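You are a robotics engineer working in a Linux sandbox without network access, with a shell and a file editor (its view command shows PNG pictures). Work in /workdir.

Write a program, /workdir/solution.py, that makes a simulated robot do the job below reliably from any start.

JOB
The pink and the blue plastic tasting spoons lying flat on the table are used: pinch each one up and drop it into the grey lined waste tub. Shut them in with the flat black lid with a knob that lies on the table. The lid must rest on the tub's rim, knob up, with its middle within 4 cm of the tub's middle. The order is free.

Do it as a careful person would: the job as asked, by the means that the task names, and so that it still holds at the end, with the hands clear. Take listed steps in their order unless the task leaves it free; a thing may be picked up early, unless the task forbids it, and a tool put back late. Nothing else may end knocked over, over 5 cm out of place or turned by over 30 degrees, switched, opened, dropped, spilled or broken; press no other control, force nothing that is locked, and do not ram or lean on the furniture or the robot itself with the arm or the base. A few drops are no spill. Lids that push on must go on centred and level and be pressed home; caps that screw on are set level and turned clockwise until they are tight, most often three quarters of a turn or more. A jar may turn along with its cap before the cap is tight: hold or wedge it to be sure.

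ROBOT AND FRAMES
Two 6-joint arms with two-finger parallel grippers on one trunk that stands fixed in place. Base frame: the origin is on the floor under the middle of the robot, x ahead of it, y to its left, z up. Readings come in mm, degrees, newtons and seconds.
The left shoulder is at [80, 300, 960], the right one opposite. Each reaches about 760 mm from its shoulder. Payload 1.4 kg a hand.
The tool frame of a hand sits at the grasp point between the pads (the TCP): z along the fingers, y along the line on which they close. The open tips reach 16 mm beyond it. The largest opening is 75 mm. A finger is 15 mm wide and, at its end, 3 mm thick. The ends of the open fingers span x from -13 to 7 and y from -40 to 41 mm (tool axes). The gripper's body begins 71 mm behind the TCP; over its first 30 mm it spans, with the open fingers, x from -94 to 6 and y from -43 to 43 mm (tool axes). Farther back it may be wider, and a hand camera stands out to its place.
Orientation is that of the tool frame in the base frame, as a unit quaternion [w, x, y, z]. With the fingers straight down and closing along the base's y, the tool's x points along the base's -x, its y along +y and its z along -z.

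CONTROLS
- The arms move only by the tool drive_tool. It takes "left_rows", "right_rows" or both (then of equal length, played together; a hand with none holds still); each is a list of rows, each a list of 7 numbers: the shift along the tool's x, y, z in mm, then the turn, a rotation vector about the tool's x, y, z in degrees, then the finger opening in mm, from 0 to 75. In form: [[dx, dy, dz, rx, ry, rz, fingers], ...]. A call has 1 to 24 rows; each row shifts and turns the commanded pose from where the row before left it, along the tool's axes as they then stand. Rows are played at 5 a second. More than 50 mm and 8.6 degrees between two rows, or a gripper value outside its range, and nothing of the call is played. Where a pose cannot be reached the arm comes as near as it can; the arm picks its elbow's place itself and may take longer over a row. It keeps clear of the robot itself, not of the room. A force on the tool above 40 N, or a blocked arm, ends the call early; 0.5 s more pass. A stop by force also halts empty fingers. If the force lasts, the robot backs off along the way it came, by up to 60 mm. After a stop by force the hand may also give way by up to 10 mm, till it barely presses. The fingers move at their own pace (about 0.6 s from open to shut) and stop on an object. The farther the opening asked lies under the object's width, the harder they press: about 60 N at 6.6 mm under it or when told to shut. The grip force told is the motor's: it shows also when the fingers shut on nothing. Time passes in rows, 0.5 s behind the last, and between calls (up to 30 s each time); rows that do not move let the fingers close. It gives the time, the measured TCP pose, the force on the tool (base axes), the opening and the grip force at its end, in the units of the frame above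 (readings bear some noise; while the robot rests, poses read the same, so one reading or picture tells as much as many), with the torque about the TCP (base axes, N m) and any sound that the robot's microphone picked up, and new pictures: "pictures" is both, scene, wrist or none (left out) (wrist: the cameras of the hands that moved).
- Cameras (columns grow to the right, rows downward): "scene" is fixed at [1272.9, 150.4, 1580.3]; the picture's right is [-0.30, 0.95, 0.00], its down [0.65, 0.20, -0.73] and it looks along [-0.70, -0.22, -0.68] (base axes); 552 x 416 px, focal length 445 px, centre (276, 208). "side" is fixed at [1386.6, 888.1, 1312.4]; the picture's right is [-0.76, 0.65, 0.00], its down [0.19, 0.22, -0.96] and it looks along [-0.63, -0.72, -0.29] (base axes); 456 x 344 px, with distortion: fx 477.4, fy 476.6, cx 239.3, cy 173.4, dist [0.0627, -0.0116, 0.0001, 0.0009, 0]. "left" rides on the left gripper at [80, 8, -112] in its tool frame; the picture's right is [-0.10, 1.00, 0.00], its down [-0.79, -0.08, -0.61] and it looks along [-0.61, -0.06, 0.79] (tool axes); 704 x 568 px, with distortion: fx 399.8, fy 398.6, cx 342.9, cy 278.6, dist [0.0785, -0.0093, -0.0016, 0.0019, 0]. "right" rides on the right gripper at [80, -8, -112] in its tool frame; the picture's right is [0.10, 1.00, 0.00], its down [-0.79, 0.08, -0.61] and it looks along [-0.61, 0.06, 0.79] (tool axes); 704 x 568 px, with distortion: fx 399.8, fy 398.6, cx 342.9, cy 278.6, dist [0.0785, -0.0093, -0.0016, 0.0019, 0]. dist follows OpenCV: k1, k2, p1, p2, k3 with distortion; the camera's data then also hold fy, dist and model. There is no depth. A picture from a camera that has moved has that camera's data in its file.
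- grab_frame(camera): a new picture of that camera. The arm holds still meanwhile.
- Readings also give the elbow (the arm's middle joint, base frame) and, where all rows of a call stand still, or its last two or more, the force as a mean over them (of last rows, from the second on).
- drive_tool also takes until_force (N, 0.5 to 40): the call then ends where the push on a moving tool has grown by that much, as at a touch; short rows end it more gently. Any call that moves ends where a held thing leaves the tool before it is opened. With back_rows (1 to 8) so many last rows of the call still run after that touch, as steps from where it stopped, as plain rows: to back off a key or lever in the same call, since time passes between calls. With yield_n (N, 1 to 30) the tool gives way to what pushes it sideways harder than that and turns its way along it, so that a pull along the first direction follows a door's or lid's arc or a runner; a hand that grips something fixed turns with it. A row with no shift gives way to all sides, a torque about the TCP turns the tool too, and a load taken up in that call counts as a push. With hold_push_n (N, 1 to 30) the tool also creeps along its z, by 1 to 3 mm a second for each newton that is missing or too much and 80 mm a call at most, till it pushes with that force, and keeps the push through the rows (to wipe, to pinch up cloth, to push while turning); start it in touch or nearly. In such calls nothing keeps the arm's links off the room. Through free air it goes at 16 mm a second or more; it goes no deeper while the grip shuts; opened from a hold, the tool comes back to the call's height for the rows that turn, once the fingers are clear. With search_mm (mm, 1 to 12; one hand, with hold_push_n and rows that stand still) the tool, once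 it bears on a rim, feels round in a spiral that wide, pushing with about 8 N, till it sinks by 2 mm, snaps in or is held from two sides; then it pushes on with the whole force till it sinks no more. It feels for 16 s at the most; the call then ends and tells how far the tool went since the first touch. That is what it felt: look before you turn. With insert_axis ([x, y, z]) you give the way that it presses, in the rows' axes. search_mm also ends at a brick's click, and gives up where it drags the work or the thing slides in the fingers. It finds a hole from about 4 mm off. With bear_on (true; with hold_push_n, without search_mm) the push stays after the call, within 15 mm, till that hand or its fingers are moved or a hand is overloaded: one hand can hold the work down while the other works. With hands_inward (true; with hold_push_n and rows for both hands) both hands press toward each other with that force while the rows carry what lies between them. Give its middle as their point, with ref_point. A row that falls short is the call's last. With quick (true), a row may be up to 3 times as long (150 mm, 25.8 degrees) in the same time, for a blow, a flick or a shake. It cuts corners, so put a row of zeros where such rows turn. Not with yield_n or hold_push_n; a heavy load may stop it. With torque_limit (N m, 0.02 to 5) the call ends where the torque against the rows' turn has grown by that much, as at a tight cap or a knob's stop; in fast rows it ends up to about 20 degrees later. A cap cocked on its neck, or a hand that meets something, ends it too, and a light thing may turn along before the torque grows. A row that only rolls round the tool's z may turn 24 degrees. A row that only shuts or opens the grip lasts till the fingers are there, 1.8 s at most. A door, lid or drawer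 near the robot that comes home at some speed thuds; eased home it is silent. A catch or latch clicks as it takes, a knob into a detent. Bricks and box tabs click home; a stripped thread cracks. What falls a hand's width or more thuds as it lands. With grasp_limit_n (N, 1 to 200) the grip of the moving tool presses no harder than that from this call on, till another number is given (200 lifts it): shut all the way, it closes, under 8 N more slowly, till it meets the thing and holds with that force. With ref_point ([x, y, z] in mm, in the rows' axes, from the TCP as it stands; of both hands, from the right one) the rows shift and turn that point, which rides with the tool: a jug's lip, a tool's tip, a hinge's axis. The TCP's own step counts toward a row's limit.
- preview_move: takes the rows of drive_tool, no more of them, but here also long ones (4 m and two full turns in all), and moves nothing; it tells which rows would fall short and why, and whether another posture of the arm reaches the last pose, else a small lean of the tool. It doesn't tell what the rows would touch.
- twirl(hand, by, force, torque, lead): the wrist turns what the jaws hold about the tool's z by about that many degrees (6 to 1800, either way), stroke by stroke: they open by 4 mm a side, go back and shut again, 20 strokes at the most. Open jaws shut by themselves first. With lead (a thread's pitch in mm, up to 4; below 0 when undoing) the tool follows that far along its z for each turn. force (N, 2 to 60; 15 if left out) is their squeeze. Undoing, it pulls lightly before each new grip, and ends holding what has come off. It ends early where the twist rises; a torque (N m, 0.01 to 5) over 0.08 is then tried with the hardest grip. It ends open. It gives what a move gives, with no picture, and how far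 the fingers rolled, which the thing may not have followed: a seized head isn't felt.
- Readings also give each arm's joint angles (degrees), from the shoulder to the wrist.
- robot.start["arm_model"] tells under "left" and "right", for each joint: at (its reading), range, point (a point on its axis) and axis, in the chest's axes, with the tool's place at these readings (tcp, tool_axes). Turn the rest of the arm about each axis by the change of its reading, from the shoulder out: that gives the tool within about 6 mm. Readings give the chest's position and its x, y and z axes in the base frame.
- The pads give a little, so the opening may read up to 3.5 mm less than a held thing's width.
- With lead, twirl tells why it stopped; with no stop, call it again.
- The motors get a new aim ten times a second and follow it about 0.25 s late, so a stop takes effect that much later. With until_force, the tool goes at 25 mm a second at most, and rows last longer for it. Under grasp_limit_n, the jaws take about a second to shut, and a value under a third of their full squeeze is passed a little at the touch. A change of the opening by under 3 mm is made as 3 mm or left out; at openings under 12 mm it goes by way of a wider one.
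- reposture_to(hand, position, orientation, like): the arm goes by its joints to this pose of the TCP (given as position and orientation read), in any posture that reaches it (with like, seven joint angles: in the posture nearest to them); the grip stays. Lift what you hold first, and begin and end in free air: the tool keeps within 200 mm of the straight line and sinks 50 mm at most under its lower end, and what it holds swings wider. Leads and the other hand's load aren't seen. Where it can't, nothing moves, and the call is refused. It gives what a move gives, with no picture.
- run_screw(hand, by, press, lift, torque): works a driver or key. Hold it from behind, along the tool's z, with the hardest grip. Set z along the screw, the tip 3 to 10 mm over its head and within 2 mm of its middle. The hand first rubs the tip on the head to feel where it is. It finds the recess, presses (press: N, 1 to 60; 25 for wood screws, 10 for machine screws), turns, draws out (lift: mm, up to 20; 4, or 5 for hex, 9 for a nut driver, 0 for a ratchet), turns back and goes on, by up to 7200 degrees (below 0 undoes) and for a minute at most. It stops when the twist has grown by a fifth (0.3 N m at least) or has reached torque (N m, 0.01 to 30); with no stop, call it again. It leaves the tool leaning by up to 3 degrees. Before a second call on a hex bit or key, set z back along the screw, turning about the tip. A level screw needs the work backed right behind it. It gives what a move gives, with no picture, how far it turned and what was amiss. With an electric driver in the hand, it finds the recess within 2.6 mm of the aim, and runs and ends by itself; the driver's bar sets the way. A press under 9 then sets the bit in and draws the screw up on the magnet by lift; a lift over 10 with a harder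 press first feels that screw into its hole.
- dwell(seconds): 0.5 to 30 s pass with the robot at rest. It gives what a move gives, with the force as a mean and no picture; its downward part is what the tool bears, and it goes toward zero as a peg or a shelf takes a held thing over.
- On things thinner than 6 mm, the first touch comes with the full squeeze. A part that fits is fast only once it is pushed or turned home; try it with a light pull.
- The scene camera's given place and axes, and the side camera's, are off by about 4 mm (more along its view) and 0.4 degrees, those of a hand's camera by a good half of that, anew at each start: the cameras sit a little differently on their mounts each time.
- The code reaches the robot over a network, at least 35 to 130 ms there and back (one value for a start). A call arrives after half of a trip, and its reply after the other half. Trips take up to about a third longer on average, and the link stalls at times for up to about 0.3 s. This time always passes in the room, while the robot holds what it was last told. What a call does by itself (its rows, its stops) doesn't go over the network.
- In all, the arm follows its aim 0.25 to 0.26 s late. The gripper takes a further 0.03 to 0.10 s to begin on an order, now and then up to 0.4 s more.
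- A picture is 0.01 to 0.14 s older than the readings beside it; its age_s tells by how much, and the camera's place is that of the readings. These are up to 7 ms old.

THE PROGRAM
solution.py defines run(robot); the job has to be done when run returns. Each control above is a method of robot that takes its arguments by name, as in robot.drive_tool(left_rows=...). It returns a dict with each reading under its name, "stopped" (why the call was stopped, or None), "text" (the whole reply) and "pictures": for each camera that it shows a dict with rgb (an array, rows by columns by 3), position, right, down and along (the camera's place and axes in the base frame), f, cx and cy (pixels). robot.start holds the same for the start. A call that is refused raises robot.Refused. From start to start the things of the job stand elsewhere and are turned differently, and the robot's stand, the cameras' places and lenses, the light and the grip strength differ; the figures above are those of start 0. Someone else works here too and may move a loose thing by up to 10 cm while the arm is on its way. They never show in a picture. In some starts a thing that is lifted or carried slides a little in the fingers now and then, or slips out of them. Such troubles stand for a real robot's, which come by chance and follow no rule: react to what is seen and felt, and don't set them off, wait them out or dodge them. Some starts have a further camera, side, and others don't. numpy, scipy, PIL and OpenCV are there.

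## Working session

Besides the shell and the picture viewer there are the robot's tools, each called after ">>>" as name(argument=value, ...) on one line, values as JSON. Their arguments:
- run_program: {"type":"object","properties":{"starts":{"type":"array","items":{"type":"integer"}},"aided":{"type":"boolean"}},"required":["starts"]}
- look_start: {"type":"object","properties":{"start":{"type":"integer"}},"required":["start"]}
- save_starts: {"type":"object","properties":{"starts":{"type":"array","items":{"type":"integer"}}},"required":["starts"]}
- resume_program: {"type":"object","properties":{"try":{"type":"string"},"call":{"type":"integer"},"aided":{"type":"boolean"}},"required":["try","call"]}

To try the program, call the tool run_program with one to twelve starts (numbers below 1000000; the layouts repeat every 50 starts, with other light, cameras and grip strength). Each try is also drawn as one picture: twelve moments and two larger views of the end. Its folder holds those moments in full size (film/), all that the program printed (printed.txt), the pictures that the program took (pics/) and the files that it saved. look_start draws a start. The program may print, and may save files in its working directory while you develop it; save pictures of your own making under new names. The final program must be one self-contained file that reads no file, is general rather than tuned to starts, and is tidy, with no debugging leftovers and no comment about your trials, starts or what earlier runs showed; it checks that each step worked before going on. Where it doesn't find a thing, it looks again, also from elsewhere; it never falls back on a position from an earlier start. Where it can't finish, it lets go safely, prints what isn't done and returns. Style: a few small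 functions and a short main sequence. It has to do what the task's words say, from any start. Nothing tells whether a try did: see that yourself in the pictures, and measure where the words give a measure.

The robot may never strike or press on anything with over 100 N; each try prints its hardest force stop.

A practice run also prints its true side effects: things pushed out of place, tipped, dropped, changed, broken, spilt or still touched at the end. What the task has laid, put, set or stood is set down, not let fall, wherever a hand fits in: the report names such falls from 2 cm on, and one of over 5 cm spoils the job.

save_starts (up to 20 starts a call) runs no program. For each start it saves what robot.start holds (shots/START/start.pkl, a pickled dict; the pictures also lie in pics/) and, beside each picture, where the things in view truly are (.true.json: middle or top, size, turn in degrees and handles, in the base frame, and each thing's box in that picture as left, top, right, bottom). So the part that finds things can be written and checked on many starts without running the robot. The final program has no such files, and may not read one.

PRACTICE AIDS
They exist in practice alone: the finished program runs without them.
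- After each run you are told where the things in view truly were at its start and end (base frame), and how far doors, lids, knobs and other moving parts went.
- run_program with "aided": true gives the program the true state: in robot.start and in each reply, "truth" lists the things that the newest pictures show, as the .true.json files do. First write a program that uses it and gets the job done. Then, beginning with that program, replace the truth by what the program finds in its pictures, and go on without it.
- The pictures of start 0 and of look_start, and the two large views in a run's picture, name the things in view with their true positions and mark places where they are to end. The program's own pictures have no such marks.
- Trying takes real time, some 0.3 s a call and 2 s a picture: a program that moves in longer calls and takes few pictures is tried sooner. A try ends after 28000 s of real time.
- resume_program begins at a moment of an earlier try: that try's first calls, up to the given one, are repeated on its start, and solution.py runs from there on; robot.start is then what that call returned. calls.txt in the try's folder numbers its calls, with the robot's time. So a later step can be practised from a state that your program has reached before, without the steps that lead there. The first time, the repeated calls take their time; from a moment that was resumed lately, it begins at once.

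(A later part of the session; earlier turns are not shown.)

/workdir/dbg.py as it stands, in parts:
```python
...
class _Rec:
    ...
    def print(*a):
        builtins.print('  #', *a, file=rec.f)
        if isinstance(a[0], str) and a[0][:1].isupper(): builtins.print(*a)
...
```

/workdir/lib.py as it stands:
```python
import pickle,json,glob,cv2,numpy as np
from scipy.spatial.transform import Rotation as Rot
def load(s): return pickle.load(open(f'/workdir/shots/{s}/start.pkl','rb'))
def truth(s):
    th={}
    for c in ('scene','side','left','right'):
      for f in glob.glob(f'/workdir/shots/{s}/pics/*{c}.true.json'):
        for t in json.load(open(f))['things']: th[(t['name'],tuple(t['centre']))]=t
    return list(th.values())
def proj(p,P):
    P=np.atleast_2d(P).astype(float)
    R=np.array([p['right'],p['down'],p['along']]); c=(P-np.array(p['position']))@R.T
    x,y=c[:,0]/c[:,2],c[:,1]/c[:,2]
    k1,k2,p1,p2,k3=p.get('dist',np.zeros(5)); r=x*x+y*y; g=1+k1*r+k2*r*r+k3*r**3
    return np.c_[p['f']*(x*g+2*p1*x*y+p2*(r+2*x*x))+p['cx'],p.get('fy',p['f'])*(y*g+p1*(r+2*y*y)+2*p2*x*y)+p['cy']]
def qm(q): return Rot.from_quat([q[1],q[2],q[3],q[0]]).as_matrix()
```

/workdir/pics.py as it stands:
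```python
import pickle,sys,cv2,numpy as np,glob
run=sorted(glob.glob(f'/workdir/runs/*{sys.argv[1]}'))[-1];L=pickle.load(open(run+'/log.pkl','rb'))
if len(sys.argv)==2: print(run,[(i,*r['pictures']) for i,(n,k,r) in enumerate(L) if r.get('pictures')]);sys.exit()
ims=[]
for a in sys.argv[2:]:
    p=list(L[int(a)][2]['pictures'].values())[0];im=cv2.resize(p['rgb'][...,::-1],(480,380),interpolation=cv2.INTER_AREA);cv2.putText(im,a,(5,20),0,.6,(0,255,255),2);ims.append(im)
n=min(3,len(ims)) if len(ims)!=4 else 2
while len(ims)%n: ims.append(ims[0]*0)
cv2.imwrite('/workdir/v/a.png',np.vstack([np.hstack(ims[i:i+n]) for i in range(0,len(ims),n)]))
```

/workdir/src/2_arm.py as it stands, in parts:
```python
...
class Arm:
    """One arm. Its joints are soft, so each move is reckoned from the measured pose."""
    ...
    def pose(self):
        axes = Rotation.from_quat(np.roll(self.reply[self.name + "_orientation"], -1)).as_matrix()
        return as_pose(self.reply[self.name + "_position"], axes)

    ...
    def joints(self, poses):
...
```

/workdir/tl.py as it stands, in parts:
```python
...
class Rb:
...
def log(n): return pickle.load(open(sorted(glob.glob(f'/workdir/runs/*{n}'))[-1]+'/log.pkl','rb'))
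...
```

>>> run_program(starts=[0,10], aided=true)

```text
start 0: the program ran to its end; ended at 115 s after 68 calls; force stops 0; side effects: none; picture: runs/008_start0/film.png
truly, at the start (base frame, mm): tasting spoon middle [345.0, 124.0, 752.0], turned 44.0 degrees; lined waste tub middle [507.0, -75.0, 810.0], turned 45.0 degrees; tasting spoon middle [477.0, 272.0, 752.0], turned 26.0 degrees; chocolate hopper lid middle [771.0, -293.0, 774.0], turned -23.0 degrees; blue striped paper cup middle [364.0, 350.0, 786.0], turned 105.0 degrees; pink striped paper cup middle [293.0, 421.0, 786.0], turned 55.0 degrees; tasting spoon middle [433.0, 496.0, 752.0], turned -40.0 degrees; paper cup middle [223.0, 491.0, 786.0], turned 5.0 degrees; green striped paper cup middle [301.0, 569.0, 786.0], turned -155.0 degrees; paper cup middle [156.0, 566.0, 786.0], turned -45.0 degrees; small white ice cream cup middle [788.0, 414.0, 804.0], turned -100.0 degrees
truly, at the end (base frame, mm): tasting spoon middle [495.0, -77.0, 756.0], turned -41.0 degrees; lined waste tub middle [507.0, -75.0, 810.0], turned 45.0 degrees; tasting spoon middle [546.0, -85.0, 759.0], turned 17.0 degrees; chocolate hopper lid middle [771.0, -293.0, 774.0], turned -23.0 degrees; green striped paper cup middle [301.0, 569.0, 786.0], turned -155.0 degrees; paper cup middle [223.0, 491.0, 786.0], turned 5.0 degrees; pink striped paper cup middle [293.0, 421.0, 786.0], turned 55.0 degrees; paper cup middle [156.0, 566.0, 786.0], turned -45.0 degrees; tasting spoon middle [433.0, 496.0, 752.0], turned -40.0 degrees; blue striped paper cup middle [364.0, 350.0, 786.0], turned 105.0 degrees
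Pinch pink left [-10.   0.   0.   4.] 6.1
Pinch blue left [-10.   0.   0.   4.] 6.1
EXC c)
         ~~~~^^^^^
  File "solution.py", line 751, in run
    if not persist(arms, lambda: cover(arms, tub), tub):
           ~~~~~~~^^^^^^^^^^^^^^^^^^^^^^^^^^^^^^^^^^^^^
  File "solution.py", line 735, in persist
    if step():
       ~~~~^^
  File "solution.py", line 751, in <lambda>
    if not persist(arms, lambda: cover(arms, tub), tub):
                                 ~~~~~^^^^^^^^^^^
  File "solution.py", line 711, in cover
    print("Drag", round(cost), round(drag_cost), press, shift[:2])  # DEBUG
                  ~~~~~^^^^^^
OverflowError: cannot convert float infinity to integer

calls 69

start 10: the program ran to its end; ended at 484 s after 242 calls; force stops 0; side effects: none; picture: runs/008_start10/film.png
truly, at the start (base frame, mm): tasting spoon middle [458.0, 166.0, 752.0], turned -26.0 degrees; lined waste tub middle [493.0, 22.0, 810.0], turned 0.0 degrees; tasting spoon middle [659.0, 195.0, 752.0], turned 108.0 degrees; chocolate hopper lid middle [584.0, -262.0, 774.0], turned -18.0 degrees; blue striped paper cup middle [705.0, 390.0, 786.0], turned 60.0 degrees; sundae bowl middle [490.0, -620.0, 773.0], turned -90.0 degrees; pink striped paper cup middle [705.0, 490.0, 786.0], turned 10.0 degrees; data lead plug middle [778.0, -315.0, 753.0], turned -165.0 degrees; paper cup middle [705.0, 590.0, 786.0], turned -40.0 degrees
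truly, at the end (base frame, mm): tasting spoon middle [450.0, 4.0, 757.0], turned -2.0 degrees; lined waste tub middle [493.0, 22.0, 810.0], turned 0.0 degrees; tasting spoon middle [485.0, -2.0, 761.0], turned -46.0 degrees; chocolate hopper lid middle [453.0, -185.0, 774.0], turned -102.0 degrees; data lead plug middle [778.0, -315.0, 753.0], turned -165.0 degrees; paper cup middle [705.0, 590.0, 786.0], turned -40.0 degrees; pink striped paper cup middle [705.0, 490.0, 786.0], turned 10.0 degrees
Pinch pink left [-40.   0.  -8.  40.] 8.0
Trouble: the blue spoon is not where it was seen
Trouble: the blue spoon is not where it was seen
Trouble: the blue spoon is not where it was seen
Trouble: the blue spoon is not where it was seen
Trouble: the blue spoon is not where it was seen
Trouble: the blue spoon is not where it was seen
Pinch blue left [-10.   0.  -8. -20.] 5.7
Not done: blue
Carry right 1 [90.  0. 28.] 0
Knob right 31.5 [-0.6  0.1  3.6 -0.3  0.4 -0. ]
Trouble: the right arm did not get to its goal
Carry right 0 [90.  0. 28.] 0
Trouble: the lid has been moved
Carry right 0 [90.  0. 28.] 0
Trouble: the lid has been moved
Carry right 0 [90.  0. 28.] 0
Trouble: the lid has been moved
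Carry right 0 [90.  0. 28.] 0
Trouble: the lid has been moved
Carry right 0 [90.  0. 28.] 0
Trouble: the lid has been moved
Carry right 0 [90.  0. 28.] 0
Trouble: the lid has been moved
Not done: lid
calls 243
```

```bash
cd /workdir && sed -i 's/round(cost), round(drag_cost)/np.round([cost, drag_cost])/' src/5_steps.py; grep -E "spoon blue|TRUE" runs/008_start10/trace.txt | cut -c1-170 | head -22; grep -n "Carry" runs/008_start10/trace.txt | head -3; awk '/Carry right 1/{f=1} f' runs/008_start10/trace.txt | head -52 | cut -c1-200
```

```text
7 grab_frame scene TRUE spoon [458.0, 166.0, 752.0] -26.0 0; TRUE e tub [493.0, 22.0, 810.0] 0.0 0; TRUE spoon [659.0, 195.0, 752.0] 108.0 0; TRUE r lid [584.0, -262.0, 7
27 grab_frame scene TRUE spoon [474.0, 5.0, 928.0] -2.0 20;
32 grab_frame scene TRUE spoon [452.0, 5.0, 756.0] -2.0 0;
  # spoon blue 0.89 [657.7 192.8 750.  108.1  -0.    0. ]
  # spoon blue 0.59 [654.2 199.  746.6 109.5  -2.1  10.6]
  # spoon blue 0.9 [657.8 192.8 750.  108.1  -0.    0. ]
  # spoon blue 0.55 [669.7 171.7 723.8 288.3   2.2  -9.2]
  # spoon blue 0.9 [657.8 192.8 750.  108.1  -0.    0. ]
  # spoon blue 0.62 [655.1 201.9 748.4 109.4  -2.1  10.2]
  # spoon blue 0.89 [657.7 192.8 750.  108.1  -0.    0. ]
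  # spoon blue 0.54 [656.9 196.8 745.5 109.1  -3.6  11.1]
  # spoon blue 0.91 [657.7 192.8 750.  108.1  -0.    0. ]
  # spoon blue 0.62 [655.2 199.3 745.7 109.6  -2.3  10.1]
  # spoon blue 0.9 [657.7 193.  750.  108.1  -0.    0. ]
  # spoon blue 0.9 [605.  173.7 745.6  94.1   3.1   4.8]
108 grab_frame scene TRUE spoon [606.0, 170.0, 752.0] 93.0 0;
  # spoon blue 0.92 [604.7 166.8 750.   92.5   0.    0. ]
  # spoon blue 0.94 [616.2 175.  739.2  92.8   0.2   0.3]
  # spoon blue 0.96 [613.8 173.7 737.2  93.    0.4   0.5]
129 grab_frame scene TRUE spoon [469.0, 19.0, 904.0] 1.0 40;
136 grab_frame scene TRUE spoon [451.0, 5.0, 756.0] -2.0 0; TRUE spoon [485.0, -2.0, 761.0] -46.0 175;
165 grab_frame scene TRUE spoon [451.0, 4.0, 756.0] -2.0 0; TRUE spoon [485.0, -2.0, 760.0] -46.0 175; TRUE r lid [467.0, 8.0, 893.0] -91.0 8;
200:  # Carry right 1 [90.  0. 28.] 0
256:  # Carry right 0 [90.  0. 28.] 0
280:  # Carry right 0 [90.  0. 28.] 0
  # Carry right 1 [90.  0. 28.] 0
138 t=274 r n=24 [ 598.5 -278.3  930.5   69.4   -5.2   28.9] w=74.9 g=0 F=[-8.1, 0.5, -2.1] ['stops so far: 3']
139 t=276 r n=4 [ 595.3 -266.8  908.7   72.1   -2.8   29.1] w=74.9 g=0 F=[-8.2, 1.0, -4.7] ['stops so far: 3']
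140 t=277 r n=4 [ 568.  -264.4  897.2   72.2    3.5   27.5] w=74.9 g=0 F=[6.3, 0.0, -0.5] ['right hand out of reach, approached as far as the arm can: row 3 (row 3: joint 4 at its end (1 is at the sho
141 t=278 r n=5 [ 585.6 -265.7  918.2   72.    -1.8   28.5] w=74.9 g=0 F=[-9.5, 1.5, -3.9] ['stops so far: 3']
142 t=280 r n=4 [ 534.4 -267.5  867.7   72.     7.1   25.7] w=74.9 g=0 F=[9.8, -1.0, 0.9] ['stops so far: 3']
143 t=281 r n=4 [ 564.2 -266.7  870.7   72.1    0.3   27.9] w=74.9 g=0 F=[-0.2, 0.2, -2.0] ['stops so far: 3']
144 grab_frame scene
  # lid [ 581.1 -270.2  750.   342.     0.     0. ] 0.62 [0.0430000014603138, 0.10999999940395355]
  # lid [ 583.8 -134.5  859.   252.     0.     0. ] 0.29 [0.06800000369548798, 0.07400000095367432]
145 grab_frame right
  # sight [ 599.2 -253.3  751.4  -14.6    3.4    3.8] 0.51
146 t=287 r n=4 [ 582.7 -258.5  844.    74.5   -4.6   31.3] w=74.9 g=0 F=[7.7, -2.0, -0.1] ['stops so far: 3']
147 t=289 r n=3 [ 581.1 -255.9  839.1   75.1   -4.3   31.8] w=74.9 g=0 F=[-7.2, -0.5, 0.0] ['stops so far: 3']
148 grab_frame scene
  # lid [ 580.9 -271.   750.   341.9    0.     0. ] 0.57 [0.05900000035762787, 0.11299999803304672]
  # lid [404.   70.4 859.   18.8   0.    0. ] 0.14 [0.08299999684095383, 0.028999999165534973]
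149 grab_frame right
  # sight [ 598.  -249.8  751.7  -13.9    2.6    3.9] 0.52
150 t=295 r n=3 [ 577.2 -250.3  837.2   76.    -3.6   31.3] w=74.9 g=0 F=[-5.6, -0.6, 0.3] ['stops so far: 3']
151 t=297 r n=9 [ 582.9 -241.4  793.3   76.4   -4.    30.6] w=74.9 g=0 F=[-6.9, -1.1, 2.2] ['stops so far: 3']
152 t=298 r n=3 [ 582.9 -241.7  793.1   75.7   -3.8   30.5] w=74.9 g=0 F=[-4.0, -1.7, 3.2] ['stops so far: 3']
153 grab_frame right
154 t=300 r n=3 [ 582.5 -240.9  792.8   75.6   -3.5   30.5] w=31.5 g=54 F=[-7.7, -1.5, 3.0] ['stops so far: 3']
  # Knob right 31.5 [-0.6  0.1  3.6 -0.3  0.4 -0. ]
155 t=302 r n=7 [ 578.3 -265.8  796.8   76.2   -3.    29.8] w=31.5 g=54 F=[-1.3, 0.5, -1.2] ['stops so far: 3']
156 t=304 r n=5 [ 580.5 -272.3  807.7   75.9   -2.9   29.8] w=31.5 g=54 F=[-2.7, 0.9, -2.6] ['stops so far: 3']
157 t=306 r n=10 [ 603.8 -275.4  917.2   76.    -6.5   31.2] w=31.5 g=54 F=[-9.7, 2.0, -4.3] ['stops so far: 3']
158 t=308 r n=4 [ 580.3 -272.   896.2   76.1   -0.1   29.6] w=31.5 g=54 F=[-7.3, 0.5, -4.1] ['stops so far: 3']
159 t=312 r n=24 [502.3  17.7 951.7  12.2  -1.8  27.5] w=31.5 g=54 F=[1.6, 1.6, -1.0] ["right hand out of reach, approached as far as the arm can: row 19 (row 19: the arm can't take that pose from thi
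160 t=314 r n=6 [483.1  32.9 913.3   3.   -6.9  27.4] w=31.5 g=54 F=[-6.4, -5.4, 1.1] ['stops so far: 3']
161 t=316 r n=6 [480.7  29.5 908.8   2.4  -7.1  27. ] w=31.5 g=54 F=[-5.6, -5.3, 3.5] ['stops so far: 3']
162 t=318 r n=6 [480.5  29.2 907.8   2.5  -7.2  26.6] w=31.5 g=53 F=[2.5, 3.0, 11.2] ['stops so far: 3']
163 t=320 r n=6 [478.9  28.8 906.1   2.7  -7.1  26.4] w=31.5 g=54 F=[1.6, 3.0, 12.0] ['stops so far: 3']
164 t=322 r n=6 [477.   28.8 904.6   3.   -7.1  25.8] w=31.5 g=55 F=[-3.4, -3.7, 12.6] ['stops so far: 3']
165 grab_frame scene TRUE spoon [451.0, 4.0, 756.0] -2.0 0; TRUE spoon [485.0, -2.0, 760.0] -46.0 175; TRUE r lid [467.0, 8.0, 893.0] -91.0 8;
  # lid [472.8  13.7 865.4 447.8  -3.2  -4.8] 0.21 [0.13099999725818634, 0.14300000667572021]
  # tub [490.6  20.  750.   -3.8   0.    0. ] 0.18 [0.14]
166 t=324 r n=5 [481.8  24.9 908.9   6.4  -8.7  25.4] w=31.5 g=54 F=[-4.3, -3.7, 8.0] ['stops so far: 3']
167 t=326 r n=5 [482.4  23.5 910.1   6.5  -8.4  25.5] w=31.5 g=54 F=[-4.4, -3.8, 2.8] ['stops so far: 3']
168 t=328 r n=5 [481.9  23.1 910.5   6.3  -7.4  25.7] w=31.5 g=54 F=[-0.2, -0.1, 0.8] ['stops so far: 3']
169 t=329 r n=5 [477.2  23.9 912.7   5.7  -6.5  25.6] w=31.5 g=54 F=[7.9, 7.3, 1.2] ['stops so far: 3']
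  # Trouble: the right arm did not get to its goal
170 t=330 r n=3 [477.2  23.9 912.1   5.6  -6.3  25.8] w=31.5 g=54 F=[2.5, 1.5, -0.7] ['stops so far: 3']
171 t=332 r n=4 [478.3  25.7 910.2   5.6  -5.9  26.3] w=31.5 g=54 F=[5.4, 5.2, 1.7] ['stops so far: 3']
172 t=333 r n=4 [478.1  25.  909.6   5.6  -5.7  26.4] w=31.5 g=54 F=[4.5, 4.4, 3.8] ['stops so far: 3']
173 t=335 r n=3 [476.6  23.  909.    5.9  -6.2  25.9] w=61.6 g=0 F=[2.0, 2.7, 2.0] ['stops so far: 3']
174 t=337 r n=7 [448.4   6.4 912.4   7.1 -11.5  17.9] w=61.9 g=0 F=[-7.7, -8.4, -2.1] ['stops so far: 3']
175 t=342 r n=22 [ 311.8 -556.5  965.1  -45.8   -1.3   10.3] w=61.6 g=0 F=[-3.3, 3.6, -2.6] ['stops so far: 3']
176 grab_frame scene TRUE spoon [450.0, 4.0, 757.0] -2.0 0; TRUE r lid [453.0, -185.0, 774.0] -102.0 0;
  # lid [ 450.1 -187.7  750.   257.9    0.     0. ] 0.49 [0.057999998331069946, 0.1509999930858612]
  # lid [558.2 -53.1 859.  169.3   0.    0. ] 0.32 [0.09099999815225601, 0.08699999749660492]
```

```bash
cd /workdir && grep -E "^(1[34][0-9]|159) t=" runs/008_start10/trace.txt | grep "out of reach" | cut -c90-900; echo; grep -E "^(3[3-9]|4[0-5]|9[4-9]|10[0-7]) t=" runs/008_start10/trace.txt | cut -c1-330; python3 - <<'E'
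from tl import *
L=log('008_start10')
for i in (138,139,140,141,142,143,158,159,160,161,162):
    r=L[i][2];a=Arm(Rb(r),'right');print(i,r['right_joint angles'],a.joints(a.pose[None]),np.sum(L[i][1]['right_rows'],0)[:6])
E
```

```text
 ['right hand out of reach, approached as far as the arm can: row 3 (row 3: joint 4 at its end (1 is at the shoulder); short by 11.0 mm and 1.0 degrees)', 'stops so far: 3']
ight hand out of reach, approached as far as the arm can: row 19 (row 19: the arm can't take that pose from this posture; short by 5.0 mm and 1.0 degrees)", 'stops so far: 3']

36 t=66 l n=24 [596.5 212.6 888.2 -60.6  -6.3  33.2] w=44.8 g=0 F=[11.2, 0.5, 1.1] 
37 t=68 l n=5 [650.6 205.8 856.3 -61.9   6.5  41.8] w=44.8 g=0 F=[-5.9, 0.7, -0.4] 
38 t=69 l n=3 [641.7 208.6 830.4 -62.2   3.4  39.9] w=44.8 g=0 F=[-12.4, 0.3, 0.3] 
40 t=71 l n=7 [630.1 220.  856.8 -62.4   2.   38.7] w=44.8 g=0 F=[0.5, -0.5, -1.4] 
41 t=73 l n=5 [632.8 221.6 876.3 -62.2   3.2  39.7] w=44.8 g=0 F=[1.7, -0.8, -1.7] 
42 t=75 l n=6 [594.7 222.9 910.4 -62.2  -4.7  35.1] w=44.8 g=0 F=[12.7, 0.3, 1.8] 
43 t=80 l n=24 [313.3 556.7 964.3  45.1  -0.6  10.8] w=44.8 g=0 F=[0.0, -1.3, -0.2] 
94 t=192 l n=6 [613.5 207.2 919.7 -61.9  -0.8  37. ] w=44.8 g=0 F=[4.1, 0.0, 0.5] ['stops so far: 2', 'stopped in row 6 (left hand): the arm was blocked; the commanded pose is now the measured one']
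95 t=194 l n=5 [596.8 207.2 896.5 -62.   -5.5  34. ] w=44.8 g=0 F=[6.0, -0.6, -1.5] ['stops so far: 2']
96 t=195 l n=5 [646.8 206.3 849.9 -61.6   6.1  41.2] w=44.8 g=0 F=[-6.6, 0.3, 1.4] ['stops so far: 2']
97 t=196 l n=3 [634.1 210.2 813.8 -62.2   1.2  38. ] w=44.8 g=0 F=[-7.3, -0.4, -0.5] ['stops so far: 2']
98 t=198 l n=3 [634.6 209.6 817.1 -61.9   2.3  39.2] w=44.8 g=0 F=[-6.6, 0.2, -3.2] ['stops so far: 2']
99 t=199 l n=3 [650.3 208.8 844.4 -61.7   5.7  41.1] w=44.8 g=0 F=[11.9, 0.2, -1.5] ['stops so far: 2']
100 t=200 l n=3 [645.  209.  841.2 -61.9   4.8  40.5] w=44.8 g=0 F=[8.0, 0.2, 0.3] ['stops so far: 2']
101 t=201 l n=3 [644.5 209.2 840.7 -61.8   4.6  40.5] w=44.8 g=0 F=[0.3, -0.1, 1.3] ['stops so far: 2']
102 t=203 l n=3 [642.8 208.9 833.6 -61.8   3.7  39.9] w=44.8 g=0 F=[-7.3, -0.2, 0.5] ['stops so far: 2']
104 t=205 l n=7 [631.1 221.6 862.2 -61.8   2.5  38.7] w=44.8 g=0 F=[1.4, -0.6, -2.3] ['stops so far: 2']
105 t=206 l n=4 [635.5 222.5 880.3 -62.    3.7  39.8] w=44.8 g=0 F=[1.6, -0.3, -0.7] ['stops so far: 2']
106 t=208 l n=6 [596.  224.2 902.1 -61.8  -5.2  34.8] w=44.8 g=0 F=[10.4, -0.6, 0.1] ['stops so far: 2']
107 t=214 l n=24 [311.1 557.5 964.8  44.9  -1.1  11.1] w=44.8 g=0 F=[-1.9, -2.3, -2.2] ['stops so far: 2']
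138 [-1.4, 61.8, 0.0, 22.7, 80.5, 64.5, -68.6] [[ -1.4  61.6  23.   80.4 -25.5 -68.7]] [-216.1  188.1  135.9  -37.3  -17.  -109.2]
139 [-0.5, 63.7, 0.0, 23.8, 80.4, 63.2, -70.4] [[ -0.5  64.1  23.   80.9 -26.9 -70.4]] [ 2.8 22.4 13.4 -5.5  0.8  0. ]
140 [-0.4, 61.9, 0.0, 29.4, 83.1, 62.9, -70.3] [[ -0.4  61.9  29.6  83.  -27.1 -70.3]] [ 1.1 15.1 -9.3 -2.1  1.   1.3]
141 [-0.3, 61.4, 0.0, 25.9, 81.6, 63.5, -70.2] [[ -0.3  61.5  25.7  81.8 -26.5 -70.1]] [ -9.6 -10.8 -16.6   3.5  -0.6  -1.6]
142 [-0.6, 52.7, 0.0, 53.5, 72.2, 63.5, -70.7] [[ -0.6  52.8  53.4  72.4 -26.5 -70.6]] [27.7 17.6 37.  -1.6  0.5  0.9]
143 [-0.5, 52.7, 0.0, 53.1, 65.5, 63.4, -70.4] [[ -0.5  52.7  53.1  65.6 -26.6 -70.4]] [-12.6 -31.   -1.4   6.3  -2.3  -3.1]
158 [-1.7, 62.9, 0.0, 28.2, 82.1, 61.0, -76.1] [[ -1.6  62.5  28.8  81.7 -28.9 -76. ]] [ 6.8 23.1  9.6 -4.9  1.3  2.9]
159 [37.9, 59.1, 0.0, 23.5, 72.9, 103.1, 22.5] [[37.9 59.1 23.4 73.  13.  22.4]] [-97.9 249.2  53.7  44.   10.2  57.5]
160 [42.4, 63.4, 0.0, 23.8, 74.8, 112.1, 34.2] [[42.4 63.2 24.  74.6 22.  34.1]] [53.7 13.1 39.6 10.6  6.2  4.1]
161 [42.3, 61.1, 0.0, 29.2, 72.3, 112.1, 34.7] [[42.3 60.9 29.5 72.1 22.  34.7]] [24.  -9.8 13.6  2.5  4.7 -2.7]
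162 [42.2, 61.6, 0.0, 28.4, 72.9, 111.9, 34.6] [[42.2 61.7 28.3 73.  21.8 34.6]] [19.  -6.8 10.9  2.1  4.2 -3.1]
```

```bash
cd /workdir && sed -n 256,280p runs/008_start10/trace.txt | grep -E "grab|# lid" | cut -c1-100; python3 pics.py 008_start10 39 145 149 165 176 184
```

```text
181 grab_frame scene
  # lid [ 450.  -187.6  750.   257.9    0.     0. ] 0.4 [0.06800000369548798, 0.13300000131130219]
  # lid [558.2 -53.3 859.  169.4   0.    0. ] 0.29 [0.10400000214576721, 0.08799999952316284]
182 grab_frame right
184 grab_frame scene
  # lid [ 459.6 -226.6  750.   271.     0.     0. ] 0.37 [0.05299999937415123, 0.057999998331069946]
  # lid [558.  -53.4 859.  169.3   0.    0. ] 0.27 [0.10199999809265137, 0.09399999678134918]
188 grab_frame scene
  # lid [ 450.  -187.5  750.   257.9    0.     0. ] 0.49 [0.057999998331069946, 0.15199999511241913]
  # lid [503.4 -90.1 859.  257.5   0.    0. ] 0.35 [0.054999999701976776, 0.09000000357627869]
189 grab_frame scene
  # lid [ 450.  -187.6  750.   258.1    0.     0. ] 0.5 [0.061000000685453415, 0.15399999916553497]
  # lid [558.3 -53.  859.  169.3   0.    0. ] 0.32 [0.09300000220537186, 0.08399999886751175]
```

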